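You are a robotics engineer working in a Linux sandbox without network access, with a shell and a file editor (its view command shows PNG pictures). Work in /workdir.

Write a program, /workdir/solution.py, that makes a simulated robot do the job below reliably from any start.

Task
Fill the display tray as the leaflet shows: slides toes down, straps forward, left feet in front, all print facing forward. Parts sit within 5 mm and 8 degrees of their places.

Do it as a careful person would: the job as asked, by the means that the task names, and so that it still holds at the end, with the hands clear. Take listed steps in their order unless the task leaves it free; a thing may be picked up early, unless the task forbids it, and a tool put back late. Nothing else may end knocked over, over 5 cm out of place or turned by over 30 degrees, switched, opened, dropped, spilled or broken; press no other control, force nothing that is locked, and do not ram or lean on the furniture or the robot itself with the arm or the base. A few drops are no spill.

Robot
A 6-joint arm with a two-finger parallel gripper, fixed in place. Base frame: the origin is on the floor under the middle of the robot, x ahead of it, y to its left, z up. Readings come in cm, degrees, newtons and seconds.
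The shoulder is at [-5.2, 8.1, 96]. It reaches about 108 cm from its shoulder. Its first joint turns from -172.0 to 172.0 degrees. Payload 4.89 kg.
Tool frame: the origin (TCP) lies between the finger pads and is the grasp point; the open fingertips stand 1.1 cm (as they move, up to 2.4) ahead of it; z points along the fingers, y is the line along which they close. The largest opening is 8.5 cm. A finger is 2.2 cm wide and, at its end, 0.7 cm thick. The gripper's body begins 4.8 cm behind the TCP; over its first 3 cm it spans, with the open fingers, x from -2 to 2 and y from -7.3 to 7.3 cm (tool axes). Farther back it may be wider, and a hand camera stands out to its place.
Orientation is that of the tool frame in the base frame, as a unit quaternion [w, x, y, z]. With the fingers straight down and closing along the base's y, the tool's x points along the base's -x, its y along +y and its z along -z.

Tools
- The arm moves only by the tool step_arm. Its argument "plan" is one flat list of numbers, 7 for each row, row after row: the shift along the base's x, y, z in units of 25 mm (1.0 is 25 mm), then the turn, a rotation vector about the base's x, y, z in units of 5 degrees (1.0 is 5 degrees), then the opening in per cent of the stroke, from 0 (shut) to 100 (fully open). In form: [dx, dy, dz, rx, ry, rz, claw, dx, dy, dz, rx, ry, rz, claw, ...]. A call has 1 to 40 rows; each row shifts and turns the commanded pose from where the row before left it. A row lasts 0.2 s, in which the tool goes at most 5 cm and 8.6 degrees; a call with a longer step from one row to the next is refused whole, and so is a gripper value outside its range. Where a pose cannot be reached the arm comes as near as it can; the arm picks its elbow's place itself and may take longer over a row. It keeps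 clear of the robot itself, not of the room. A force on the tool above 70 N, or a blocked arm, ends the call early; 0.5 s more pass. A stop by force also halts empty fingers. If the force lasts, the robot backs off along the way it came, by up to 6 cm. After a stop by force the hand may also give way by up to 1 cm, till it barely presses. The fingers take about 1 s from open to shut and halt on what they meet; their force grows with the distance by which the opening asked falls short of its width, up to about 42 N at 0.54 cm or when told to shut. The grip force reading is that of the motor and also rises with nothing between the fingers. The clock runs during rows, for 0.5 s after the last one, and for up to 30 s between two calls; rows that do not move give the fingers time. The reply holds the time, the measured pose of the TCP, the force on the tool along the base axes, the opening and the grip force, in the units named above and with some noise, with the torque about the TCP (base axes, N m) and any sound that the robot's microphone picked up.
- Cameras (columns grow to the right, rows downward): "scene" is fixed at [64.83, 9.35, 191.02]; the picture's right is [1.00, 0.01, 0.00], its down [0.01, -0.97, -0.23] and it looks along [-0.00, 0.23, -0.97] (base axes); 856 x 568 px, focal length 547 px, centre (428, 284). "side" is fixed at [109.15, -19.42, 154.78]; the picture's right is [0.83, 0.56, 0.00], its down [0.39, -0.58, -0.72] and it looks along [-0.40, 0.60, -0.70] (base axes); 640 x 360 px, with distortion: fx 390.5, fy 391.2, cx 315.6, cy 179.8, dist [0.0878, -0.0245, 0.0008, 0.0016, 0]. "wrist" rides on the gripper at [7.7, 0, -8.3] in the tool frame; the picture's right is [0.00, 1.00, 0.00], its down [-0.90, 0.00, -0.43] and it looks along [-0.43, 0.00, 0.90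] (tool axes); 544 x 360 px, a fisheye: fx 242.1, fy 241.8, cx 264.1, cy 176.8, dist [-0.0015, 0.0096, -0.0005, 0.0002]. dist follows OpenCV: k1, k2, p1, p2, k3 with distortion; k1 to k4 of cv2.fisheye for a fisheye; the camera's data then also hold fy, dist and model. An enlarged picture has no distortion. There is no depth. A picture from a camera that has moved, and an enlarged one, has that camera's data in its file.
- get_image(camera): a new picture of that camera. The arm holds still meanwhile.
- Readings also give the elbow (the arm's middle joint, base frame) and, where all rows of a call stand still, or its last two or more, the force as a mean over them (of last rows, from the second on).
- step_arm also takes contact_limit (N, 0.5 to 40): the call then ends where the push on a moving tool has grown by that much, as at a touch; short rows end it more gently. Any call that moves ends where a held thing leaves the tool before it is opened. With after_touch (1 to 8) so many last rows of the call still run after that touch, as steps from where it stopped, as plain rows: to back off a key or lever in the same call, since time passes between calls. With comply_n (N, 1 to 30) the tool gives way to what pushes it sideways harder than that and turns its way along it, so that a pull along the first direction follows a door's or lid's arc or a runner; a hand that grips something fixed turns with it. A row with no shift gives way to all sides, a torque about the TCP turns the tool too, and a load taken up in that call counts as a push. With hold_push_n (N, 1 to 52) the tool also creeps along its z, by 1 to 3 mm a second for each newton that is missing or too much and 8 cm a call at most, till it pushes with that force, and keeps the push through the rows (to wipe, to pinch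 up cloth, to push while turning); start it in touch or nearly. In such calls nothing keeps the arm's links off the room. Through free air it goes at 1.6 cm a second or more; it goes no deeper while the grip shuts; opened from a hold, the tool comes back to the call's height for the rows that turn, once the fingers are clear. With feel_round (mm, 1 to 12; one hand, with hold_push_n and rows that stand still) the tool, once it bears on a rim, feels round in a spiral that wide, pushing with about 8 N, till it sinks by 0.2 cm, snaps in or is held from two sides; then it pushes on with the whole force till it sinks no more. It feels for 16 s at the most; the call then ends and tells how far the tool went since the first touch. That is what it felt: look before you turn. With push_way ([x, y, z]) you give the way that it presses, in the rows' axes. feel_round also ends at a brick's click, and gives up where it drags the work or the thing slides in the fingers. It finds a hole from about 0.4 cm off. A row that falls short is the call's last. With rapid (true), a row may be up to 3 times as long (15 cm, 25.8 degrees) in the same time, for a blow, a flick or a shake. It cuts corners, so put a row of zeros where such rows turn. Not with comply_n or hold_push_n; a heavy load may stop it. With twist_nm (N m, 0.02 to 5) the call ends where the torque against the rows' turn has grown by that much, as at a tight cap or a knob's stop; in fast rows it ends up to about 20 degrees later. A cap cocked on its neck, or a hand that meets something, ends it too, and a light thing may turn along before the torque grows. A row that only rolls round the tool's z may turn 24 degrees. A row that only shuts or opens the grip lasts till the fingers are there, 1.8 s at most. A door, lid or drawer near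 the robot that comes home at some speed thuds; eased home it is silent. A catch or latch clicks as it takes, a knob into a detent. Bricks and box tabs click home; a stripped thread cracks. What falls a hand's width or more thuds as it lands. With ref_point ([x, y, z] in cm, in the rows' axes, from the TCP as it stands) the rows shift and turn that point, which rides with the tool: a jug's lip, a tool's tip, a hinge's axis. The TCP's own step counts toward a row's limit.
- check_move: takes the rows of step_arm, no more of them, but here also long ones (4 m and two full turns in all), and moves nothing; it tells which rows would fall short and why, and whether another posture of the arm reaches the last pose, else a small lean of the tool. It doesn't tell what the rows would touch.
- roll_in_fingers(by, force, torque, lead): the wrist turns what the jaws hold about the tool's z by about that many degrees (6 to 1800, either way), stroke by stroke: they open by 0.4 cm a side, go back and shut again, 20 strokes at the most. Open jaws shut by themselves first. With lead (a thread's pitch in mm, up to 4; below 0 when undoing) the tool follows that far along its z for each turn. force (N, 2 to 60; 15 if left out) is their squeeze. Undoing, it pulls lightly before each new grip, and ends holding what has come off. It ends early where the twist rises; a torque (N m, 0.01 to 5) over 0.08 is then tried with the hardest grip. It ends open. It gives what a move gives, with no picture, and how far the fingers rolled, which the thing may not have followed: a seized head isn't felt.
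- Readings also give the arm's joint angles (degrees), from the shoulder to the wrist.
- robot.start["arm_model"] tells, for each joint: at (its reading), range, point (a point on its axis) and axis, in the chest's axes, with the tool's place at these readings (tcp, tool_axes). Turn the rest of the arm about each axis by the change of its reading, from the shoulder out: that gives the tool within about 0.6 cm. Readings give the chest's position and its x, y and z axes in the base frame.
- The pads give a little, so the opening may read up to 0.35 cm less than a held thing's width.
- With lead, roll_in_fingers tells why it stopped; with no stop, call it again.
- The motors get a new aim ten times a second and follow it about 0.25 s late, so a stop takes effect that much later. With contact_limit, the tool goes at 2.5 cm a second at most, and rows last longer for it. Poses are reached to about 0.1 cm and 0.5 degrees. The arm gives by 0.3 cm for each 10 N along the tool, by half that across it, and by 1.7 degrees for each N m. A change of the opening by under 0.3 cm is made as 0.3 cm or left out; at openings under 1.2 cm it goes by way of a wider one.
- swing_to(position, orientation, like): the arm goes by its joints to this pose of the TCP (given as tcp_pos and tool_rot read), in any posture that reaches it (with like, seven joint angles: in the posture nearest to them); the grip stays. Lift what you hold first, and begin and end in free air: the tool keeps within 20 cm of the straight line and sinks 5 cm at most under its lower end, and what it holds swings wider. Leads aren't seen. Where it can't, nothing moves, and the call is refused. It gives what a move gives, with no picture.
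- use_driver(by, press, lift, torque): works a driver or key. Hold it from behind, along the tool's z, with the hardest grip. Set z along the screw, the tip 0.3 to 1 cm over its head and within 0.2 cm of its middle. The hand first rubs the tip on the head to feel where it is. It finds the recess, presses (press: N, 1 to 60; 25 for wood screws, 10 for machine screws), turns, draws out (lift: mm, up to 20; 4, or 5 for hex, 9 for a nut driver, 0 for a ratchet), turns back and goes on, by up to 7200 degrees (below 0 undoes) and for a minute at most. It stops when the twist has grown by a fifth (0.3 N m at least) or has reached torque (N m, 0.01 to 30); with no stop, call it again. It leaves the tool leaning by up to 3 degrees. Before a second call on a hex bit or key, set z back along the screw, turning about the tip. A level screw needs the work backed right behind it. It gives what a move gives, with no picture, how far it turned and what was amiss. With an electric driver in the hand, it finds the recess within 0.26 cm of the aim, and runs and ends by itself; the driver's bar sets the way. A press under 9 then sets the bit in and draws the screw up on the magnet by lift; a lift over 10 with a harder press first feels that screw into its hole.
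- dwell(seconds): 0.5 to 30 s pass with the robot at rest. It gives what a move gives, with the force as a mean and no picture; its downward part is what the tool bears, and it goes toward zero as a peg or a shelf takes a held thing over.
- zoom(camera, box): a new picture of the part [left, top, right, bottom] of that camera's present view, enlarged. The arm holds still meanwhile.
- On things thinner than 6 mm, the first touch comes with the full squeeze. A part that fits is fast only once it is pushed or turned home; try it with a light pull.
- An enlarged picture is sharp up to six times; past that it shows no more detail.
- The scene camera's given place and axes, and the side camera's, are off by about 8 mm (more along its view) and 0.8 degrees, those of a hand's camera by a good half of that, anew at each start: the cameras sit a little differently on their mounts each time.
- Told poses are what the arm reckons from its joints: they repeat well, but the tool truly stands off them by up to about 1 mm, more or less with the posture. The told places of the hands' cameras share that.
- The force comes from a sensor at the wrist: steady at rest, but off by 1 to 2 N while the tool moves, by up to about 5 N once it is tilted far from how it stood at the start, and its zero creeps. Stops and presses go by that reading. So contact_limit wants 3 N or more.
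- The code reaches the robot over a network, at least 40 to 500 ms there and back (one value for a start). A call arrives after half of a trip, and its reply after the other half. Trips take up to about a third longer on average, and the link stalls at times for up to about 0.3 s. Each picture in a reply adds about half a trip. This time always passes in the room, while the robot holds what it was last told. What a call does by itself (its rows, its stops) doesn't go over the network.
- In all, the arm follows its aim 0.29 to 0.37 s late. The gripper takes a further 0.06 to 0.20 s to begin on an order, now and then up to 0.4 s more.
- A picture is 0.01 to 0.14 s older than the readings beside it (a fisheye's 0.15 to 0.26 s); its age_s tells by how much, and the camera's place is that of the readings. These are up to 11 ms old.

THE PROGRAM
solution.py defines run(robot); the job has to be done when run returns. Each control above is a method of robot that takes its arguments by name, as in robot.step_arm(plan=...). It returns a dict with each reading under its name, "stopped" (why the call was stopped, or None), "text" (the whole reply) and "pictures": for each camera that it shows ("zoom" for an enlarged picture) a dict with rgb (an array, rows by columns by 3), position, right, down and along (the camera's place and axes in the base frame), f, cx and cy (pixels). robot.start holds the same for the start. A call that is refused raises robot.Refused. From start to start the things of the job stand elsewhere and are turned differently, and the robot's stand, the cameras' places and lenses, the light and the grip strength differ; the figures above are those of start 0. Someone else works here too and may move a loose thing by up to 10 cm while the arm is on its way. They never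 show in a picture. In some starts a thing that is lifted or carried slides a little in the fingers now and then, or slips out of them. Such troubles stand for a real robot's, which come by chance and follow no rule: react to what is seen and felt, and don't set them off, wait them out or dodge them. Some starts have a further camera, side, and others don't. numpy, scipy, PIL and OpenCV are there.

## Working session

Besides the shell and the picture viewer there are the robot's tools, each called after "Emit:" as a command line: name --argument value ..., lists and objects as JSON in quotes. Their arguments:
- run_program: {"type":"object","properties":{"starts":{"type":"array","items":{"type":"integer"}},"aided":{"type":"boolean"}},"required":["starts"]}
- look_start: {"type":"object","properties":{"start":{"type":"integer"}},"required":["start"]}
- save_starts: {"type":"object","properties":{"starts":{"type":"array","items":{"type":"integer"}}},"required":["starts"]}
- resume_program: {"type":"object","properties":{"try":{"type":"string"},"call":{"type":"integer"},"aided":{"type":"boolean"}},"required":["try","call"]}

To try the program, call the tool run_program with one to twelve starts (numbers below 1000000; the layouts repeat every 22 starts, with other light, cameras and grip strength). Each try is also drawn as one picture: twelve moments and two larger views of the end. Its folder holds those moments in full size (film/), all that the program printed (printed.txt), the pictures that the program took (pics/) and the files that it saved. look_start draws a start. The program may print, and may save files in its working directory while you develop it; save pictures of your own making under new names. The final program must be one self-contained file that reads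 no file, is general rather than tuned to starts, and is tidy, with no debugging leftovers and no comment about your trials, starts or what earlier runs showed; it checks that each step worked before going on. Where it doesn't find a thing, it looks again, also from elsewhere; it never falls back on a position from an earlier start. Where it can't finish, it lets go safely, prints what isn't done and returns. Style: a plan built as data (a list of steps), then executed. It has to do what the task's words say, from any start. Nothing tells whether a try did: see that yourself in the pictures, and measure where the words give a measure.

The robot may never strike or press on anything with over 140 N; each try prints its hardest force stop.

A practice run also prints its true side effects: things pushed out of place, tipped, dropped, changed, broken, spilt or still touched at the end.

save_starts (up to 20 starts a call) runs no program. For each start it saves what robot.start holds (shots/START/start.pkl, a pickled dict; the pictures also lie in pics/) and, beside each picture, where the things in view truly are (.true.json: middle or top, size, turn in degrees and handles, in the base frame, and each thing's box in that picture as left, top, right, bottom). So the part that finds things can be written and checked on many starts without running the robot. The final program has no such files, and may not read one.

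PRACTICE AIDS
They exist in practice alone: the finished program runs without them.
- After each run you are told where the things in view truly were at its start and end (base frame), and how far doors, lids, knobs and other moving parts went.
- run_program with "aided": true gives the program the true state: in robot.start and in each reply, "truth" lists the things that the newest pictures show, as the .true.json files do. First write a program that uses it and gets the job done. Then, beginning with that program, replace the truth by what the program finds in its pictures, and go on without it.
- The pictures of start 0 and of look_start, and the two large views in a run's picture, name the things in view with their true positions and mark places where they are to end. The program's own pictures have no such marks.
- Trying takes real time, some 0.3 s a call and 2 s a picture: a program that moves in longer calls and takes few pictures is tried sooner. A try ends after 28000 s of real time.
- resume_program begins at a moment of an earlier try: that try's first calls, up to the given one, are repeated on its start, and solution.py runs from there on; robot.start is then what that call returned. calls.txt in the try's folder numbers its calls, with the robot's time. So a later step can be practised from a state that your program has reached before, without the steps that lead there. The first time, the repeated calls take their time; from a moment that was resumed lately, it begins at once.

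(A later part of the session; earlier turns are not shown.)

```bash
cd /workdir && cat src/e_parts.py | sed -n 481,885p
```

```text
        for side in (0, 90, -90, 180):
            rim, half, _ = self.rim(side)
            places = [(x, depth) for depth in (1.9, 1.0) for x in span(depth - half, half - depth, 2 + half / 8)]
            for (x, depth), flip, lean, tilt in product(places, (0, 180), self.LEANS, self.TILTS):
                pose, gap = hook_grip(x, depth, flip, lean, tilt)
                cost = abs(side) / 400 + abs(x) / 50 + abs(lean) / 300 + abs(tilt) / 70 + (1.9 - depth) / 3
                if self.leaves_room(rim @ pose, gap):
                    holds.append(Hold(rim @ pose, gap, cost=cost))
        return holds

    def jam(self):
        """The card's lowest corner and, if it stands a little askew between the tray's walls, by how much."""
        corner = min(self.points(99), key=lambda point: apply(self.pose, point)[2])
        x, y, z = self.pose[2, :3]
        skew = (np.degrees(np.arctan2(x, z)) + 45) % 90 - 45
        inside = all(abs(apply(inv(self.tray.pose) @ self.pose, corner)) < (TRAY_X + 0.3, TRAY_Y, RIM))
        return corner, skew * (inside and abs(y) < 0.35 and abs(skew) < 12)

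    def costs(self):
        """A jammed card is taken near its high end."""
        pull = 0.5 if self.jam()[1] else 0
        return [hold.cost - pull * at(self.pose @ hold.pose)[2] for hold in self.holds]

    def pick_up(self, hold):
        """Push a jammed card plumb before lifting it. If something else comes up with a card, put both back."""
        cell, pose, (corner, skew) = self.cell, self.pose, self.jam()
        arm, start = cell.arm, cell.arm.pose
        most = self.tare + CARD_WEIGHT * 2 * self.half * self.height + 1.3
        self.seize(hold, False)
        if skew:
            cell.lower(self.pose @ about(corner, turn(Y, skew)) @ self.grip, limit=15)
        for height in (2, 2 + max(0, self.height_at(pose) - self.height_at(self.pose))):
            cell.rise(height, 0.5)
            if overloaded := arm.load() > most:
                break
        if overloaded or arm.width > hold.width + 0.2:
            self.put_back(start)

    def put_back(self, tool):
        self.cell.lower(tool, limit=8)
        self.open_and_leave(self.pose)
        self.astray = True
        raise Trouble("something else came up with it")

    def held_side(self):
        """The edge over which the fingers reach."""
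        def remoteness(side):
            tool = inv(self.rim(side)[0]) @ self.grip @ shift(z=fingertip(0.3))
            return 3 * tool[2, 2] - at(tool)[2] + abs(side) / 100
        return min((0, 90, -90, 180), key=remoteness)

    def stand_down(self, stand, grips):
        """Lower the held card, posed as stand, onto a footing where the hand has room for these grips. Returns that."""
        cell, body = self.cell, apply(stand, self.points(2))
        tools, boxes = [stand @ grip for grip in (self.grip, *grips)], cell.obstacles(self.holder)
        for least, spot in product((2, 0.8), self.footings()):
            if (all(cell.room(shift(z=z) @ spot @ tool, 2.5) > least for tool in tools for z in (0, 7))
                    and distance_to(apply(spot, body), boxes).min() > 0.4):
                cell.travel(shift(z=7) @ spot @ tools[0])
                for ground in (spot, on_table(spot)):
                    if (left := cell.lower(shift(z=-0.5) @ ground @ tools[0], limit=9)) > 0.2:
                        break
                if left > 5:
                    raise Trouble("it met something over the table")
                return ground
        raise Trouble("there is no room to stand it")

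    def set_down(self):
        """Stand the card on the table and slide the loosened fingers along its edge: to the corner that is nearer
        the top or, on the top edge, to the usual hold."""
        if self.symmetric and self.local[1, 1] < 0:
            self.local = self.local @ turn(Z, 180)
        cell, side = self.cell, self.held_side()
        rim, half, across = self.rim(side)
        flip, way = 180 * (self.local[1, 1] < 0), -np.sign(side)
        x, depth = (way * (half - 1.4), 2.1) if side else self.pinch
        level, askew, final = (rim @ face_grip(x, depth, flip, *angles) for angles in ((0, 0), (0, 32), (45 * way, 0)))
        path, stand = straight(self.grip, level, 0.8, 4), shift(z=across) @ inv(rim)
        spot = self.stand_down(stand, [level, askew, final])
        cell.arm.grip(1.3)
        self.locate(spot @ stand, astray=True)
        cell.go([self.pose @ tool for tool in path])
        cell.arm.grip(2.5)
        cell.go(straight(cell.arm.pose, self.pose @ askew, 0.8, 4))
        self.locate(spot @ shift(self.sight_standing(spot, stand)) @ stand, astray=True)
        cell.go(straight(cell.arm.pose, self.pose @ final, 0.8, 4))
        self.seize(self.usual, not side)
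        cell.rise(3)

    def sight_standing(self, spot, stand):
        """How far along its lower edge the card stands from the spot. It may lean between the open fingers."""
        view = self.cell.snap(apply(self.cell.arm.pose, (4, 0, 6)), 12)
        local = inv(view.pose) @ spot

        def fitted(guess):
            numbers, share = adjust([view], self.loose_cues, lambda values, _: local @ nudge(guess + values) @ stand,
                                    (0.7, 0.4, 0, 3, 0, 3), (0.7, 0.5, 0.3, 0.2, 0.12, 0.12))
            return share, guess[0] + numbers[0]

        share, offset = max(map(fitted, grid(span(-2, 2, 0.8), [0], [0], (-4, 0, 4), [0], [0])))
        return offset if share > 0.4 else 0


class Divider(Card):
    symmetric, pace = True, 0.25
    play = (0.05, 0.2, 0.05, 0.7, 0.3, 0.7)

    def __init__(self, cell, name, seat, holder, half, slots):
        super().__init__(cell, name, seat @ shift(z=FLOOR + DIVIDER_HEIGHT), holder,
                         card_ring(half, DIVIDER_HEIGHT, 0), slots)
        self.cues, self.seated_cues = divider_cues(half), divider_cues(half, 2)

    def examine(self, pose):
        views = [self.cell.look(at(pose) - Z, yaw_of(pose) + azimuth, *rest) for azimuth, *rest in self.looks]
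        (_, pose), = scan(views, divider_pattern(self.half), at(pose), 1.6, yaw_of(pose) + span(-4, 4, 0.5), 0.07)
        pose = pose @ shift(z=STAND + self.height)
        pose, share = fit(views, self.in_sight(self.cues, pose), pose, (1, 1, 0, 0, 0, 3), (0.5, 0.3, 0.2, 0.12, 0.12))
        if share > 0.6:
            self.stand(pose)
        return share > 0.6

    def held_cues(self, eye):
        return [("hues", outline([corners((-self.half, -0.15, -self.height), (self.half, 0.15, 0))], eye))]

    def feed(self, stage, *aim):
        if stage is self.stages[0]:
            self.square()
        return super().feed(stage, *aim)

    def square(self):
        """Press the lower edge onto a corner of the tray, to set right a card that has turned in the fingers."""
        self.align()
        tool = self.tray.pose @ self.squaring @ shift(z=RIM + self.height) @ self.grip
        self.cell.travel(drawn_in(shift(z=2.8) @ tool, 0.5))
        press = straight(self.cell.arm.pose, shift(z=-0.65) @ tool, self.pace)
        self.cell.arm.follow(press + 4 * press[-1:] + press[::-3], touch=20)
        self.bring()

    def back_out(self):
        """A card that is wedged takes the tray with it."""
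        tool = self.cell.arm.pose
        super().back_out()
        if not self.tray.track(self.cell.snap(at(self.pose) - self.height * Z, 30)):
            self.put_back(tool)


class LongDivider(Divider):
    looks = ((90, 40, 27, 17), (90, 0, 27, 17))
    pinch = (3.4, 2.5)
    usual = Hold(face_grip(*pinch), 2.5)
    stages = ([(11.4, 0), (6.6, 0)], [(6.6, 0), (-0.1, 0)])
    squaring = shift(3.05, -2.1) @ turn(Z, 20)
    tolerance = (0.45, 0.45, 0.5, 5, 1.5, 1.5)

    def __init__(self, cell, name, stand):
        super().__init__(cell, name, shift(0, DIVIDER_Y), stand, LONG, LONG_SLOTS)

    def rescue(self):
        """Nothing keeps this card plumb in the tray, so it is put in anew even if it has fallen onto its seat."""
        super().rescue()
        if self.done:
            self.done = False
            self.mend()

    def footings(self):
        """While the slides fill the table, the card is best stood across the top of its holder."""
        top = self.holder.pose @ shift(z=HOLDER_HEIGHT)
        return [top @ turn(Z, flip + angle) for angle in (10, -10, 20, -20) for flip in (0, 180)] + super().footings()

    def candidates(self, views):
        found = scan(views, divider_pattern(LONG), at(self.tray.pose), 35, np.arange(180), 0.14, 3)
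        return [pose @ turn(Z, 0 if pose[:3, 1] @ outward(at(pose)) > 0 else 180) @ shift(z=STAND + self.height)
                for _, pose in found]


class ShortDivider(Divider):
    looks = ((-80, 35, 24, 11), (0, 5, 22, 11))
    pinch = (-2.5, 2.2)
    usual = Hold(face_grip(*pinch), 1.8)
    stages = ([(11.4, 0), (-0.1, 0)],)

    def __init__(self, cell, name, column, rack):
        super().__init__(cell, name, shift(column * COLUMN, DIVIDER_Y) @ turn(Z, 90), rack, SHORT, SHORT_SLOTS)
        self.in_rack = shift(0, -column * RACK_PITCH, STAND + DIVIDER_HEIGHT)
        self.squaring = shift(10.6 * (column or 1), -2.95) @ turn(Z, 90 - 45 * (column or 1))

    def racked(self):
        return [part for part in self.cell.parts.values()
                if isinstance(part, ShortDivider) and part.base is None and (part is self or not part.astray)]

    def candidates(self, views):
        pattern = divider_pattern(SHORT, [at(part.in_rack)[1] for part in self.racked()])
        yaws = yaw_of(self.tray.pose) + np.arange(-10, 150, 2)
        return [pose @ self.in_rack for _, pose in scan(views, pattern, at(self.tray.pose), 60, yaws, 0.14, 3)]

    def stand(self, pose):
        self.holder.locate(pose @ inv(self.in_rack))
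        for part in self.racked():
            part.locate(self.holder.pose @ part.in_rack)


class Header(Card):
    symmetric, colour, pinch = False, "red", (0, 2.8)
    usual = Hold(face_grip(*pinch), 4.0)
    cues = seated_cues = held_cues = staticmethod(header_cues)
    tolerance = (0.45, 0.7, 0.45, 5, 3, 3)
    stages = ([(8, -0.4), (2.3, -0.4)], [(5.0, 0.12), (-0.7, 0.12)])
    aims, ends = ((0, 0), (-0.15, 0), (0.15, 0), (0, 0.25), (0, -0.25)), (0.15, 3.5)

    def __init__(self, cell, name, stand):
        super().__init__(cell, name, shift(0, SLOT_Y, SLOT_FLOOR + HEADER_HEIGHT), stand,
                         card_ring(HEADER, HEADER_HEIGHT, 1.3), [], HEADER_FRONT)

    def candidates(self, views):
        found = scan(views, HEADER_PATTERN, at(self.tray.pose), 40, yaw_of(self.tray.pose) + np.arange(-70, 70, 2), 0.3)
        return [pose @ shift(z=STAND + self.height) for _, pose in found]

    def examine(self, pose):
        views = [self.cell.look(at(pose) - 5 * Z, yaw_of(pose) + azimuth, pitch, 34, 19)
                 for azimuth, pitch in ((75, 50), (110, 25))]
        (_, pose), = scan(views, HEADER_PATTERN, at(pose), 3, yaw_of(pose) + span(-6, 6, 1), 0.2)
        pose = pose @ shift(z=STAND + self.height)
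        pose, share = fit(views, self.in_sight(self.cues, pose), pose, (1, 1, 0.1, 2, 0, 4),
                          (1, 0.7, 0.5, 0.3, 0.2, 0.12))
        if share > 0.55:
            self.stand(pose)
        return share > 0.55

    def reached(self, foot, spare=0.5):
        """The tool's pose that has the card's lower edge at foot, with the card tipped as far as the reach asks."""
        return tipped(foot @ shift(z=self.height), -self.height * Z, self.grip, spare) @ self.grip

    def goal(self, *aim):
        return self.reached(super().goal(*aim) @ self.local @ shift(z=-self.height))

    def feed(self, stage, *aim):
        """The card first touches the wall in front of its slot. That shows how far it has slid in the fingers."""
        fed = super().feed(stage, *aim)
        if stage is self.stages[-1]:
            return fed
        slid = at(inv(self.target) @ self.pose)[2] - (RIM - SLOT_FLOOR)
        if touched := not fed and slid < 2.3:
            self.local = self.local @ shift(z=-slid)
        return touched

    def back_out(self):
        self.bring()

    def bring(self):
        """Lift the card and come in from behind, over the back wall."""
        end = self.target @ shift(0, 0.2, 8.8 - self.height)
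        foot = self.pose @ shift(z=-self.height)
        beside, behind, _ = apply(inv(end), at(foot))
        if behind < -2 or abs(beside) > 25:
            foot = end @ shift(0, 4, 2)
            self.cell.travel(self.reached(foot, 0.8))
        start = shift(z=at(foot)[2] - TABLE) @ on_table(foot)
        above = shift(z=max(0, at(end)[2] - at(start)[2])) @ start
        self.cell.go([self.reached(foot, 0.8) for foot in straight(start, above, 1.5) + straight(above, end, 1.5, 3)])


# --------------------------------------------------------------------------------------- the clips

def cross_hold(place, width, tilt, flip):
    """The fingers close along the x of a place, and reach a little past it. The tool is tilted about that line."""
    return Hold(place @ turn(X, tilt) @ DOWN @ turn(Z, 90 + flip) @ shift(z=0.6 - fingertip(width)), width + 1.4, width)


class Rail(Thing):
    """The clips sit in a row on its blade, with the star at the right end."""

    def __init__(self, cell):
        super().__init__(cell, ((-14, -2, 0), (14, 2, 1)), ((-14, -0.4, 0), (14, 0.4, CLIP_ON_RAIL)))

    def inspect(self, side):
        """Look at the rail, and lay it through the clips. Returns the view, and their rough poses by colour."""
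        pitch, roll = (45, 0) if side == FRONT else (25, 180)
        view = self.cell.look(at(self.pose) + 3 * Z, yaw_of(self.pose) + 90 * side, pitch, 26, 19, roll)

        def seen(colour):
            yaws = yaw_of(self.pose) + span(-24, 24, 6)
            found = scan([view], clip_pattern(colour, side), at(self.pose), 16, yaws, 0.15, 3)
            return [pose for score, pose in found if score > 0.6]

        found = {"red": pose for pose in seen("red")[:1]}
        end, longest = found.get("red", self.pose @ shift(2 * RAIL_PITCH)), 8 * X
        for colour in COLUMNS:
            for pose in seen(colour):
                way = -apply(inv(end), at(pose))
                if colour not in found and 0.5 < way[0] / RAIL_PITCH < 4.5 and abs(way[1]) < 0.6 + 0.15 * way[0]:
                    found[colour], longest = pose, max(longest, way, key=norm)
        self.locate(end @ turn(Z, bearing(longest)) @ shift(-2 * RAIL_PITCH))
        return view, found


class Clip(Upright):
    usual = Hold(face_grip(0, 0.75), 2.4, 0.7)
    mendings = [cross_hold(shift(z=0.55 - CLIP_BLOCK), 2 * CLIP_HALF, 0, flip) for flip in (0, 180)]
    # Where, and how wide, it is taken when it lies astray. It can go to its seat from the first place only.
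    places = [(shift(z=-0.7), 2 * CLIP_HALF), (shift(z=-2), 2 * CLIP_HALF), (shift(z=-1.5) @ turn(Z, 90), 0.7)]
    places += [(shift(x, 0, -1.5) @ turn(Y, 90), 3) for x in (-0.7, 0.7)]
    stages = ([(3.4, -0.3), (2.15, -0.3), (2.15, 0.12), (1.3, 0.12)],)
    checks, ends, release, firmness = ((0, 50),), (-1, 0.3), 0.6, 12
    play, tolerance = (0.04, 0.2, 0.6, 0, 6, 1), (0.36, 0.45, 0.35, 7, 7, 7)
    lyings, footprint = (turn(X, -90), turn(Y, 180) @ turn(X, -90)), (10, 10)

    def __init__(self, cell, name, colour, seat, rail):
        body = np.vstack(clip_parts(colour))
        super().__init__(cell, name, seat @ shift(z=CLIP_BLOCK), rail, (body.min(0), body.max(0)))
        self.colour, self.appearance = colour, clip_appearance(colour)
        self.cues = self.loose_cues = clip_cues(colour)

    def candidates(self, views):
        yaws = yaw_of(self.tray.pose) + np.arange(-90, 90, 10)
        (_, star), = scan(views, clip_pattern("red"), at(self.tray.pose), 45, yaws, 0.2)
        self.holder.locate(star @ shift(-2 * RAIL_PITCH))
        return [star @ shift(z=CLIP_ON_RAIL)]

    def stand(self, pose):
        self.locate(pose)

    def examine(self, _):
        """Look for the clip on the rail. Glare may hide its colour from one side."""
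        return any(self.examine_from(side) for side in (FRONT, BACK))

    def examine_from(self, side):
        view, found = self.holder.inspect(side)
        if (pose := found.get(self.colour)) is None:
            return False
        views = [view, self.cell.look(at(pose) + 4 * Z, yaw_of(pose) + 180, 2, 18, 6)]
        (_, pose), = scan(views, clip_pattern(self.colour, side), at(pose), 1.5, yaw_of(pose) + span(-9, 9, 3), 0.1)
        pose, share = fit(views, self.cues, pose @ shift(z=CLIP_ON_RAIL), (1, 1, 0, 0, 0, 6),
                          (0.4, 0.3, 0.2, 0.12, 0.12))
        if share > 0.45:
            self.locate(pose)
        return share > 0.45

    def align(self):
        """With any but the usual hold, the camera looks from the front, and can't tell how far off the wall is."""
        if self.hold is not self.usual:
            return
        close = self.cell.snap(at(self.pose) - 2 * Z, 6)
        if not self.tray.track(close, self.cell.snap(at(self.pose), 30)):
            raise Trouble("the tray has moved")
        local, share = fit([close], self.cues, self.local, self.play, (0.7, 0.4, 0.3, 0.2, 0.12, 0.08), held=True)
        self.local = local if share > 0.4 else self.local

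    def measure(self, views):
        """Glare may hide the clip's own colour, so the wall's is used."""
        rough, _ = fit(views, lambda eye: [("blue", CLIP_GAP)], self.target, (0.7, 0, 0.7, 0, 4, 0), (1.4, 0.8, 0.5))
        return fit(views, lambda eye: [("hues", CLIP_GAP)], rough, (0.3, 0, 0.3, 0, 2, 0), (0.4, 0.3, 0.2, 0.12))

    def mend(self):
        """A clip that stays high stands on the strap of the slide behind it. Any other is slid along the wall."""
        if at(self.local)[2] > at(self.seat)[2] + 0.3:
            return self.cell.parts[f"{self.colour} left slide"].push_back()
        self.local[2, 3] = at(self.seat)[2]
        self.seize_seated()
        self.cell.lower(self.goal(0), limit=8)
        self.let_go(self.target, self.tray)

    @cached_property
    def holds(self):
        """At each of its places, from all round. Those that cost nothing need no second grip."""
        holds = []
        for (k, place), tilt, flip in product(enumerate(self.places), range(0, 360, 15), (0, 180)):
            hold = cross_hold(*place, tilt, flip)
            if k == 0 and tilt <= 45 and reachable(self.target @ hold.pose, 2):
                holds.append(hold)
            elif ways := self.laid(hold.pose):
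                holds.append(replace(hold, cost=0.5 + 0.02 * k + 0.4 * ways[0][0]))
        return holds

    def suits_next_hold(self, spot):
        """Whether the hand can come at the top of the lying clip, which it may have to do from either side."""
        tools = [spot @ turn(Z, swing) @ shift(z=1.5) @ self.lyings[0] @ cross_hold(np.eye(4), 4, 45, flip).pose
                 for swing in (-20, 20) for flip in (0, 180)]
        return all(self.cell.room(tool, 5.5) > 1 for tool in tools)

    def seize(self, hold, ready):
        super().seize(hold, ready or hold.cost == 0)

    def set_down(self):
        self.lay(self.rest())
        self.astray = True


class Star(Clip):
    """The header leans either way in its slot, so the star's long leg first pushes it to the back."""

    usual = Hold(face_grip(0, -1.4), 2.4, 0.7)
    mendings, mend = [usual], Part.mend
    places = [(shift(z=STAR_MIDDLE) @ turn(Y, angle), 2 * STAR_RADIUS) for angle in (0, 45, -45)]
    places += [(shift(z=-1.7), 2), (shift(z=STAR_MIDDLE) @ turn(Z, 90), 0.3)]
    stages = ([(3.4, -0.7), (2.15, -0.7), (2.15, 0.45), (1.0, 0.45), (-0.7, 0.15)],)
    ends, tolerance = (0.3, 1.2), (0.45, 0.7, 0.45, 8, 8, 8)

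    def __init__(self, cell, name, rail):
        super().__init__(cell, name, "red", shift(STAR_X, SLOT_Y, SLOT_FLOOR + HEADER_HEIGHT), rail)

    def goal(self, *aim):
        return tipped(super().goal(*aim) @ self.local, -2.2 * Z, self.grip) @ self.grip

    def measure(self, views):
        return fit(views, self.cues, self.target, (0.7, 0.1, 0.7, 0, 4, 0), (1.4, 0.8, 0.5, 0.3, 0.2, 0.12))
```

```bash
cd /workdir && cat src/d_cell.py src/f_slides.py src/g_job.py
```

```text
# ------------------------------------------------------------------------------ moving and looking

TABLE_BOX = (shift(z=TABLE), np.array([-200, -200, -9]), np.array([200, 200, 0]))


def dip(tool, *gaps):
    """How far the arm has to rise for the hand, at these openings, to stay clear of the table."""
    balls = np.vstack([np.r_[hand_balls(gap), np.c_[fingertips(gap), np.zeros(8)]] for gap in gaps])
    return max(0, 0.15 - clearance(tool, balls, [TABLE_BOX]))


class Thing:
    """Boxes that the arm keeps off. A thing stands on the table, or rides on another or on the arm."""

    def __init__(self, cell, *bounds):
        self.cell, self.bounds = cell, np.array(bounds, float)
        self.base = self.local = None
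        cell.things.append(self)

    @property
    def pose(self):
        return self.local if self.base is None else self.base.pose @ self.local

    def locate(self, pose, base=None):
        self.base, self.local = base, pose if base is None else inv(base.pose) @ pose

    def boxes(self, seen_from=np.eye(4)):
        return [(inv(seen_from) @ self.pose, *box) for box in self.bounds]

    def points(self, step):
        return np.vstack([grid(*(span(a, b, step) for a, b in zip(*box))) for box in self.bounds])

    def height_at(self, pose):
        """How high over the table its lowest point is at this pose."""
        return apply(pose, self.points(99))[:, 2].min() - TABLE


class Cell:
    """The arm, its cameras and what is known to stand round it."""

    def __init__(self, robot):
        self.robot, self.arm = robot, Arm(robot)
        self.wrist, self.overhead = Camera(), Camera()
        self.things = []

    @property
    def held(self):
        return next((thing for thing in self.things if thing.base is self.arm), None)

    def obstacles(self, *but, seen_from=np.eye(4)):
        but = (self.held, *but)
        return [box for thing in self.things if thing.local is not None and thing not in but
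                for box in thing.boxes(seen_from)]

    def balls(self, gap):
        """Balls that cover the hand and what it holds."""
        if not self.held:
            return hand_balls(gap)
        points = apply(self.held.local, self.held.points(3.0))
        return np.vstack([hand_balls(self.arm.width), np.c_[points, np.full(len(points), 0.3)]])

    def room(self, tool, gap, *but):
        """How far the empty hand and the arm are, at this pose, from all but the given things."""
        return clearance(tool, hand_balls(gap), self.obstacles(*but)) if reachable(tool) else -99

    def travel(self, goal, gap=STROKE):
        """Go to a pose over whatever stands in between, carrying things low. An empty hand opens to gap on the way."""
        arm = self.arm
        arm.gap = arm.gap if self.held else gap
        floor = 0 if norm(at(goal) - at(arm.pose)) < 12 else 4.5 if self.held else 13.5
        balls = self.balls(max(gap, min(arm.width, STROKE)))
        boxes = self.obstacles() + [(shift(z=TABLE + floor), *TABLE_BOX[1:])]

        def raised(pose, lift):
            return drawn_in(shift(z=lift) @ pose) if lift else pose

        def least_lift(pose):
            return next((lift for lift in span(0, 40, 1) if clearance(raised(pose, lift), balls, boxes) > 2.4), 20)

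        stations = [arm.pose] + sweep_round(arm.pose, goal)
        lifts = maximum_filter1d([least_lift(pose) for pose in stations], 7)
        up, down = ([raised(stations[k], lift) for lift in span(0, lifts[k], 3.5)[:-1]] for k in (0, -1))
        self.go((up + [raised(*pair) for pair in zip(stations, lifts)] + down[::-1])[1:])

    def go(self, poses):
        if not self.arm.follow(poses):
            raise Trouble(f"the arm did not get through ({self.arm.stopped})")

    def rise(self, height, step=2.0):
        self.go([drawn_in(pose, 0.4) for pose in straight(self.arm.pose, shift(z=height) @ self.arm.pose, step)])

    def lower(self, *goals, limit=5.0, step=0.5):
        """Go down through the poses, or till the hand meets something. Returns the height that is left."""
        legs = zip((self.arm.pose, *goals), goals)
        self.arm.follow([pose for leg in legs for pose in straight(*leg, step)], touch=limit)
        return at(self.arm.pose)[2] - at(goals[-1])[2]

    def snap(self, target, radius):
        """A picture from the hand of a point's surroundings."""
        local = apply(inv(self.arm.pose @ shift(*CAMERA) @ turn(Y, -CAMERA_TILT) @ turn(Z, 90)), target)
        lens = self.robot.start["pictures"]["wrist"]
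        size = np.array(lens["rgb"].shape[1::-1])
        half = np.clip(lens["f"] * np.arctan(radius / norm(local)), 45, size[1] / 2 - 1)
        spot = (lens["cx"], lens["cy"]) + lens["f"] * np.arctan2(norm(local[:2]), local[2]) * unit(local[:2])
        spot = np.clip(spot, half, size - half)
        reply = self.robot.zoom(camera="wrist", box=[float(v) for v in (*(spot - half), *(spot + half))])
        return View(reply["pictures"]["zoom"], self.wrist, self.arm.pose, self.arm.width)

    def look(self, target, azimuth, pitch, distance, radius, roll=0.0):
        """Point the hand's camera at a target along an azimuth, pitch away from straight down."""
        place = target + distance * apply(turn(Z, azimuth) @ turn(Y, -pitch), Z)
        for _ in range(60):
            ahead, back = unit(target - place), -heading(azimuth + roll)
            back = unit(back - ahead * (back @ ahead))
            tool = frame(place, np.c_[back, np.cross(ahead, back), ahead]) @ turn(Y, 13) @ shift(*-CAMERA)
            if solve_arm(tool)[1] < 1:
                place = place - outward(place)
            elif solve_arm(tool)[0][1] < JOINT_RANGE[1, 0]:
                place = place + 2 * outward(place)
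            elif not reachable(tool):
                azimuth += 10 if solve_arm(tool)[0][5] > 0 else -10
                place = place + outward(place)
            elif clearance(tool, self.balls(STROKE), self.obstacles()) < 3:
                place = place + 1.5 * Z
            else:
                self.travel(tool)
                return self.snap(target, radius)
        raise Trouble("there is no place to look from")

    def look_down(self, target, distance, radius):
        return self.look(target, bearing(outward(target)), 8, distance, radius)

    def look_about(self, target, azimuths, pitch, distance, radius):
        """Views of a point from above and from several sides."""
        return [self.look(target, bearing(outward(target)) + azimuth, pitch if azimuth else 5, distance, radius)
                for azimuth in azimuths]

    def look_overhead(self):
        rows, columns = self.robot.start["pictures"]["scene"]["rgb"].shape[:2]
        return View(self.robot.zoom(camera="scene", box=[0, 0, columns, rows])["pictures"]["zoom"], self.overhead)


# -------------------------------------------------------------------------------------- the slides

def side_hold(y, tilt, roll, flip, gap, width):
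    """Tilted toward the toe and rolled to one side, with the fingers' corners just over the table."""
    axes = turn(Y, roll) @ turn(X, tilt) @ DOWN @ turn(Z, 90 + flip)
    tips = np.vstack([fingertips(gap), fingertips(0.6 * width)])
    pose = axes @ shift(z=-fingertip(0.6 * width))
    return Hold(shift(0, y, 0.3 - apply(pose, tips)[:, 2].min()) @ pose, gap, width)


HEEL_HOLDS = [side_hold(-4.6, tilt, 0, 0, 6.0, 4.3) for tilt in (45, 52, 40)]
CARRY_HOLDS = [side_hold(1.0, tilt, roll, flip, 7.4, 5.55) for roll in (0, 20, -20)
               for tilt in (0, 15, -15, 30, -30, 40, -40) for flip in (0, 180)]


class Slide(Part):
    """A slide is stood up by its heel. Where the hand can't get at the heel, it is first laid elsewhere."""

    stages = ([(16, -0.35), (4, -0.35), (1.8, 0.08), (-0.1, 0.08)],)
    ends, checks, least_share = (-1, 1.6), ((0, 5), (90, 38)), 0.24
    tolerance = (0.42, 0.7, 0.6, 5.5, 8, 6)
    mendings, footprint = HEEL_HOLDS, (7, 16.5)

    def __init__(self, cell, name, colour, foot):
        seat = shift(COLUMNS[colour]) @ shift(*FEET[foot], FLOOR + 7.45) @ turn(X, -90) @ turn(Y, 180)
        super().__init__(cell, name, seat, ((-2.3, -7.45, 0), (2.3, -1.3, 2)),
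                         ((-2.9, -1.3, 0), (2.9, 4.1, 4.8)), ((-2.8, 4.1, 0), (2.8, 7.45, 2.4)))
        self.colour, self.foot, self.appearance = colour, foot, slide_appearance(colour, foot)
        self.cues = self.loose_cues = slide_cues(colour, foot)
        self.spot = None                         # where it is to be laid

    def candidates(self, views):
        found = scan(views, slide_pattern(self.colour), at(self.tray.pose), 60, np.arange(0, 180, 6), 0.4, 3)
        return [pose for score, pose in found if score > 0.5]

    def examine(self, pose):
        """Look at the slide of this colour that lies there, and read which foot it is."""
        view = self.cell.look_down(at(pose) + 2 * Z, 25, 12)
        (score, pose), = scan([view], slide_pattern(self.colour), at(pose), 4, np.arange(0, 180, 5), 0.3)
        pose, _ = max((fit([view], self.cues, pose @ turn(Z, k), ON_TABLE) for k in (0, 180)), key=share_of)
        match = read_foot(view, pose)
        slide = self.cell.parts[f"{self.colour} {max(match, key=match.get)} slide"]
        if score < 0.6 or match[slide.foot] < 0.55:
            return False
        slide.locate(fit([view], slide.cues, pose, ON_TABLE, (0.3, 0.2, 0.12))[0])
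        return slide is self

    def room(self, hold, pose):
        tool = pose @ hold.pose
        room = min(self.cell.room(shift(z=z) @ tool, hold.gap, self) for z in (0, 2.5, 5))
        return min(room, 2) - self.times_tried(tool)

    def ranked(self, holds, pose, least):
        """The holds for which the hand has room, best first."""
        rooms = [min(self.room(hold, pose), 1.2) - 0.01 * k for k, hold in enumerate(holds)]
        return [holds[k] for k in np.argsort(rooms)[::-1] if rooms[k] > least]

    def ease(self):
        if self.pose is None:
            return -99
        if self.ranked(HEEL_HOLDS, self.pose, 0.5):
            return 2
        return min(1, max(self.room(hold, self.pose) for hold in CARRY_HOLDS))

    def suits(self, spot, holds):
        return any(all(self.room(hold, spot @ turn(Z, swing)) > 1.2 for swing in (-5, 5)) for hold in holds)

    def choose_hold(self):
        """The hold, and the spot to lay the slide on if it can't go to the tray with that hold."""
        for hold in self.ranked(HEEL_HOLDS, self.pose, 0.5):
            return hold, None
        bare = self.cell.bare_spots(self)
        for least, next_holds in product((0.3, -0.3), (HEEL_HOLDS[:1], CARRY_HOLDS[:2])):
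            suits = cache(lambda k: self.suits(bare[k], next_holds))
            for hold, k in product(self.ranked(CARRY_HOLDS, self.pose, least), range(len(bare))):
                if suits(k) and self.room(hold, bare[k]) > 0.8:
                    return hold, bare[k]
        self.astray = True
        raise Trouble("the hand has no room to take it")

    def take(self):
        self.find()
        cell, (hold, self.spot) = self.cell, self.choose_hold()
        cell.travel(drawn_in(shift(z=6) @ self.pose @ hold.pose), hold.gap)
        pose, share = fit([cell.snap(at(self.pose), 12)], self.cues, self.pose, (0.5, 0.5, 0, 0, 0, 3))
        if share < 0.25 or norm(at(pose) - at(self.pose)) > 0.7:
            raise Trouble("it has moved")
        if cell.lower(self.pose @ hold.pose, limit=6) > 0.5:
            self.tried += [self.pose @ hold.pose] * 2
            raise Trouble("the fingers met something over it")
        self.seize(hold, self.spot is None)
        cell.rise(6)
        self.sight()

    def sight(self, radius=12):
        """Measure how the slide, squeezed as it is, lies in the fingers; it may have swung. Returns the view."""
        view = self.cell.snap(apply(self.pose, (0, 1 + radius - 12, 2)), radius)
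        squeeze = self.grip @ np.diag([1, self.cell.arm.width / self.hold.width, 1, 1]) @ self.local
        parts = [apply(squeeze, part) for part in SLIDE_PARTS[self.foot]]

        def fitted(swing, spread=(0.2, 0.6, 0.3, 6, 1, 2)):
            start = about((0, 0, 1.2), turn(Y, swing)) @ self.local
            return fit([view], lambda eye: [(self.colour, outline(parts, eye))], start, spread, held=True)

        local, share = fitted(0, (0.2, 0.6, 0.05, 4, 1, 2))
        if share < 0.65:
            local, share = max(map(fitted, range(-36, 37, 12)), key=share_of)
        if share > 0.5:
            swing, self.local = norm(rotation_vector(local @ self.grip)), local
            if swing > 8:
                self.spot, self.ready = None, self.ready and self.grip[1, 2] > 0.6 and reachable(self.entry)
        return view

    def goal(self, height, behind=0.0, aside=0.0):
        """Near the floor the toe is swung back to the wall. Further forward, the slide would lean, or stop the clip."""
        swing = about((0, -2, 0), turn(X, -2 if height < 3 else 0))
        return super().goal(height, behind, aside) @ self.local @ swing @ self.grip

    def align(self):
        if not self.tray.track(self.sight(20)):
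            raise Trouble("the tray has moved")
        if not self.ready:
            raise Trouble("it has swung in the fingers")

    def set_down(self):
        spot, self.spot = self.spot, None
        self.lay(self.rest() if spot is None else spot)

    def push_back(self):
        """Reach under the seated slide's strap with the shut fingers, and push its sole to the wall behind it."""
        fingers = turn(X, 75) @ DOWN @ turn(Z, 90) @ shift(z=-fingertip(0.3))
        before, behind = (self.target @ shift(0, -0.6, z) @ fingers for z in (2.9, 2.1))
        self.approach(before, 0.3)
        self.cell.lower(behind, limit=6)
        self.cell.go([before, before @ shift(z=-4), before @ shift(z=-8)])

    def lies_well(self):
        """Whether it lies flat on the table, with room for one of the usual holds."""
        flat = self.pose[2, 2] > 0.97 and at(self.pose)[2] < TABLE + 0.6 and self.examine(on_table(self.pose))
        self.astray = not (flat and self.ease() > -0.3)
        return not self.astray

    def suits_next_hold(self, spot):
        return self.suits(spot, HEEL_HOLDS[:1])

    @cached_property
    def holds(self):
        """Across the heel, the middle and the toe, askew at the ends, and across the heel's thickness."""
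        places = [(shift(0, y, 1) @ turn(Y, roll), gap, width, abs(y) / 25 + abs(roll) / 100)
                  for y, gap, width in ((-4.6, 6.0, 4.3), (1.0, 7.4, 5.55), (5.2, 7.2, 5.4)) for roll in (0, 20, -20)]
        places += [(shift(0, y, 1) @ turn(Z, skew), gap + abs(skew) / 30, width, 0.5 + abs(skew) / 100)
                   for y, gap, width in ((-5.7, 6.0, 4.3), (5.2, 7.0, 5.4)) for skew in range(-45, 46, 15)]
        places += [(shift(0, -4.8, 1) @ turn(Y, 90), 4.0, 1.9, 0.3)]
        holds = []
        for (place, gap, width, cost), tilt, flip in product(places, range(0, 360, 15), (0, 180)):
            pose = place @ turn(X, tilt) @ DOWN @ turn(Z, 90 + flip) @ shift(z=0.9 - fingertip(width))
            if self.leaves_room(pose, gap) and self.laid(pose):
                holds.append(Hold(pose, gap, width, cost + self.laid(pose)[0][0]))
        return holds

    def measure(self, views):
        middle = apply(self.seat, (0, 0, 2.36))[:2]

        def cues(eye):
            marks = outline(SLIDE_PARTS[self.foot], eye)
            points, eye = apply(self.seat, marks[:, :3]), apply(self.seat, eye)
            at_rim = points + (eye - points) * np.maximum(RIM - points[:, 2:], 0) / (eye[2] - points[:, 2:])
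            return [(self.colour, marks[np.all(abs(at_rim[:, :2] - middle) < (3.1, 2.55), axis=1)])]
        return fit(views, cues, self.target @ shift(z=-0.2), (0.4, 0.3, 0.4, 6, 4, 4), (1, 0.8, 0.5, 0.3, 0.2, 0.12))


# ----------------------------------------------------------------------------------------- the job

class Job(Cell):
    """The tray, the parts and the steps that fill it."""

    def __init__(self, robot):
        super().__init__(robot)
        self.tray = Tray(self)
        self.unknown = Thing(self, ((-130, -130, 0), (130, 130, 18)))
        self.unknown.locate(shift(z=TABLE))
        self.leaflet = Thing(self, *LEAFLET_BOUNDS)
        self.overview, self.busy_with = [], None
        long_stand, header_stand = (Thing(self, ((-10, -1.8, 0), (10, 1.8, HOLDER_HEIGHT))) for _ in range(2))
        rack = Thing(self, ((-5.6, -5.4, 0), (5.6, 5.4, HOLDER_HEIGHT)))
        rail = Rail(self)
        parts = [LongDivider(self, "long divider", long_stand), Header(self, "header", header_stand),
                 Star(self, "star", rail)]
        parts += [ShortDivider(self, f"{side} short divider", column, rack) for side, column in SHORT_SIDES.items()]
        parts += [Slide(self, f"{colour} {foot} slide", colour, foot) for colour in COLUMNS for foot in FEET]
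        parts += [Clip(self, f"{colour} clip", colour, shift(x, WALL / 2 - TRAY_Y, RIM), rail)
                  for colour, x in COLUMNS.items()]
        self.parts = {part.name: part for part in parts}
        self.plates = Thing(self, PLATES_BOUNDS)

    def find_tray(self):
        for azimuth in (None, 0, 45, 90, -45, -90):
            if azimuth is None:
                view = self.look_overhead()
            else:
                view = self.look_down(SHOULDER + 70 * heading(azimuth) - 22 * Z, 48, 40)
            if self.tray.sight(view) and self.tray.sight(self.look_down(at(self.tray.pose), 48, 40)):
                self.overview = self.tray.calibrate()
            if self.overview:
                return
        raise Trouble("the tray is not to be found")

    def look_round(self, azimuth=0, pitch=12):
        return [self.tray.look(azimuth, pitch, 46, 34, spot=(x, 0, 2)) for x in (30, 0, -30)]

    def lookouts(self, part):
        """Fresh sets of views in which to look for a part."""
        if part.pose is not None:
            yield self.look_about(at(on_table(part.pose)), (0, 10), 35, 42, 28)
        for azimuth, pitch in ((0, 12), (25, 35)):
            self.overview = self.look_round(azimuth, pitch)
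            yield self.overview

    def survey(self):
        self.overview += self.look_round()
        for name in ("header", "long divider", "middle short divider", "star"):
            self.parts[name].stand(self.parts[name].candidates(self.overview)[0])
        behind, yaws = apply(self.tray.pose, (36, 20, 0)), yaw_of(self.tray.pose) + span(-24, 24, 3)
        self.leaflet.locate(scan(self.overview, LEAFLET_PATTERN, behind, 14, yaws, 0.5)[0][1])
        (score, pose), = scan(self.overview, PLATES_PATTERN, apply(self.tray.pose, (52, -6, 0)), 10, yaws, 0.5)
        self.plates.locate(pose if score > 0.3 else None)
        self.unknown.locate(None)
        spots = [(slide, pose) for slide in (self.parts[f"{colour} left slide"] for colour in COLUMNS)
                 for pose in slide.candidates(self.overview)[:2]]
        for slide, pose in sorted(spots, key=lambda spot: -bearing(outward(at(spot[1])))):
            slide.examine(pose)
        rail = self.parts["star"].holder
        _, found = rail.inspect(FRONT)
        for colour in COLUMNS:
            self.parts[f"{colour} clip"].locate(found.get(colour, rail.pose) @ shift(z=CLIP_ON_RAIL))

    def bare_spots(self, part):
        """Poses, nearest first, at which a part's footprint lies on bare table."""
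        half, step, centre = 120, 0.5, at(self.tray.pose)
        table = sum(plan_view(self.overview, name, shift(*centre), half, step)[0] for name in ("wood", *COLUMNS))
        taken = cv2.erode(cv2.blur(np.minimum(table, 1).astype(np.float32), (4, 4)), np.ones((4, 4))) < 0.55
        points = centre + step * (grid(range(2 * half + 1), range(2 * half + 1), [half])[:, [1, 0, 2]] - half)
        for box in self.obstacles(part):
            taken |= distance_to(points + 0.5 * Z, [box]).reshape(taken.shape) < 0.6
        spots, place = [], apply(part.pose, part.middle)
        for swing in range(-165, 181, 15):
            yaw = yaw_of(self.tray.pose) + swing
            shape = cv2.boxPoints(((30.5, 30.5), np.divide(part.footprint, step), yaw))
            footprint = cv2.fillConvexPoly(np.zeros((61, 61), np.uint8), np.int32(shape), 1)
            bare = cv2.dilate(taken.astype(np.uint8), footprint, borderValue=1)[::4, ::4] == 0
            spots += [(norm(point - place) + abs(swing) / 8, shift(*point) @ turn(Z, yaw))
                      for point in points.reshape(*taken.shape, 3)[::4, ::4][bare]]
        return [pose for _, pose in sorted(spots, key=lambda item: item[0])]

    def draw_tray_near(self):
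        """Slide the tray toward the robot if the header or the star could not be reached in their places."""
        tray, divider = self.tray, self.parts["long divider"]
        for _ in range(3):
            lack = 0.6 - min(solve_arm(shift(z=part.stages[-1][0][0]) @ part.target @ part.usual.pose)[1]
                             for part in (self.parts["header"], self.parts["star"]))
            if lack <= 0:
                return
            boxes, inward = self.obstacles(tray, divider, divider.holder), bearing(-outward(at(tray.pose)))
            points = apply(tray.pose, tray.points(1.5))
            ways = [(lack + 0.4) / np.cos(np.radians(a)) * heading(inward + a) for a in (0, 12, -12, 24, -24)]
            tray.drag(max(ways, key=lambda way: min(2.5, distance_to(points + way, boxes).min())))
        raise Trouble("the tray stays out of reach")

    def install(self, *names):
        """Put those of these parts in their places that aren't there yet, the easiest first."""
        while waiting := [self.parts[name] for name in names if not self.parts[name].done]:
            if self.busy_with not in waiting:
                self.busy_with = max(waiting, key=lambda part: part.ease())
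            if not any(self.busy_with.advance() for _ in range(12)):
                raise Trouble("it does not sit well")
            self.busy_with = None

    def review(self):
        """Look over the filled tray, and mark each part that doesn't seem to sit well as not done."""
        left, above, front, right = self.tray.views(((-90, 38), (0, 5), (0, 50), (90, 38)), 35, 21)
        for part in self.parts.values():
            if not isinstance(part, Divider):
                part.judge([left, above, right] if isinstance(part, Slide) else [above, front])

    def persist(self, action, arguments):
        """Do a step of the plan, and take it up again after each trouble. Returns the last trouble if it fails."""
        trouble = None
        for _ in range(TRIES):
            try:
                if trouble:
                    self.recover()
                return action(self, *arguments)
            except Exception as error:
                trouble = f"{self.busy_with.name}: {error}" if self.busy_with else str(error)
        return trouble

    def note_loss(self):
        """Feel whether the fingers still hold their part. If not, it is astray."""
        part = self.held
        if part:
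            with suppress(EmptyHand):
                self.arm.grip(0)
                return
            part.locate(part.pose, astray=True)
        self.arm.grip(max(self.arm.gap, min(self.arm.width + 1.5, STROKE)))

    def recover(self):
        """After a trouble: get clear, and find the tray again."""
        self.note_loss()
        self.arm.follow([drawn_in(pose) for pose in straight(self.arm.pose, shift(z=6) @ self.arm.pose, 1.5)], touch=15)
        if self.unknown.pose is None:
            self.tray.find()

    def give_up(self):
        """Set down whatever the fingers hold, on bare table if it can be, and lift the hand clear."""
        self.note_loss()
        if part := self.held:
            with suppress(Trouble):
                way = next((at(spot) - apply(part.pose, part.middle) for spot in self.bare_spots(part)), np.zeros(3))
                self.travel(drawn_in(shift(*way[:2], 4 - part.height_at(part.pose)) @ self.arm.pose))
            with suppress(Trouble):
                self.lower(shift(z=-part.height_at(part.pose)) @ self.arm.pose)
            part.locate(part.pose)
            self.arm.grip(STROKE)
        with suppress(Trouble):
            self.rise(10)


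TRIES = 9
SHORT_DIVIDERS = [f"{side} short divider" for side in SHORT_SIDES]
RIGHT_FEET = [f"{colour} right slide" for colour in COLUMNS]
LEFT_FEET = [f"{colour} left slide" for colour in COLUMNS]
CLIPS = [f"{colour} clip" for colour in COLUMNS]
PLAN = [
    ("find the tray", Job.find_tray, []),
    ("find the parts", Job.survey, []),
    ("long divider", Job.install, ["long divider"]),
    ("tray within reach", Job.draw_tray_near, []),
    ("short dividers", Job.install, SHORT_DIVIDERS),
    ("right feet in the back row", Job.install, RIGHT_FEET),
    ("left feet in the front row", Job.install, LEFT_FEET),
    ("size clips", Job.install, CLIPS),
    ("header", Job.install, ["header"]),
    ("star", Job.install, ["star"]),
    ("look over the tray", Job.review, []),
    ("put right what has shifted", Job.install, RIGHT_FEET + LEFT_FEET + CLIPS + ["header", "star"]),
]


def run(robot):
    job = Job(robot)
    for number, (_, action, arguments) in enumerate(PLAN):
        if trouble := job.persist(action, arguments):
            job.give_up()
            print(f"Stopped ({trouble}). Not done: {', '.join(step[0] for step in PLAN[number:])}.")
            return
    print("The tray is filled.")
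```

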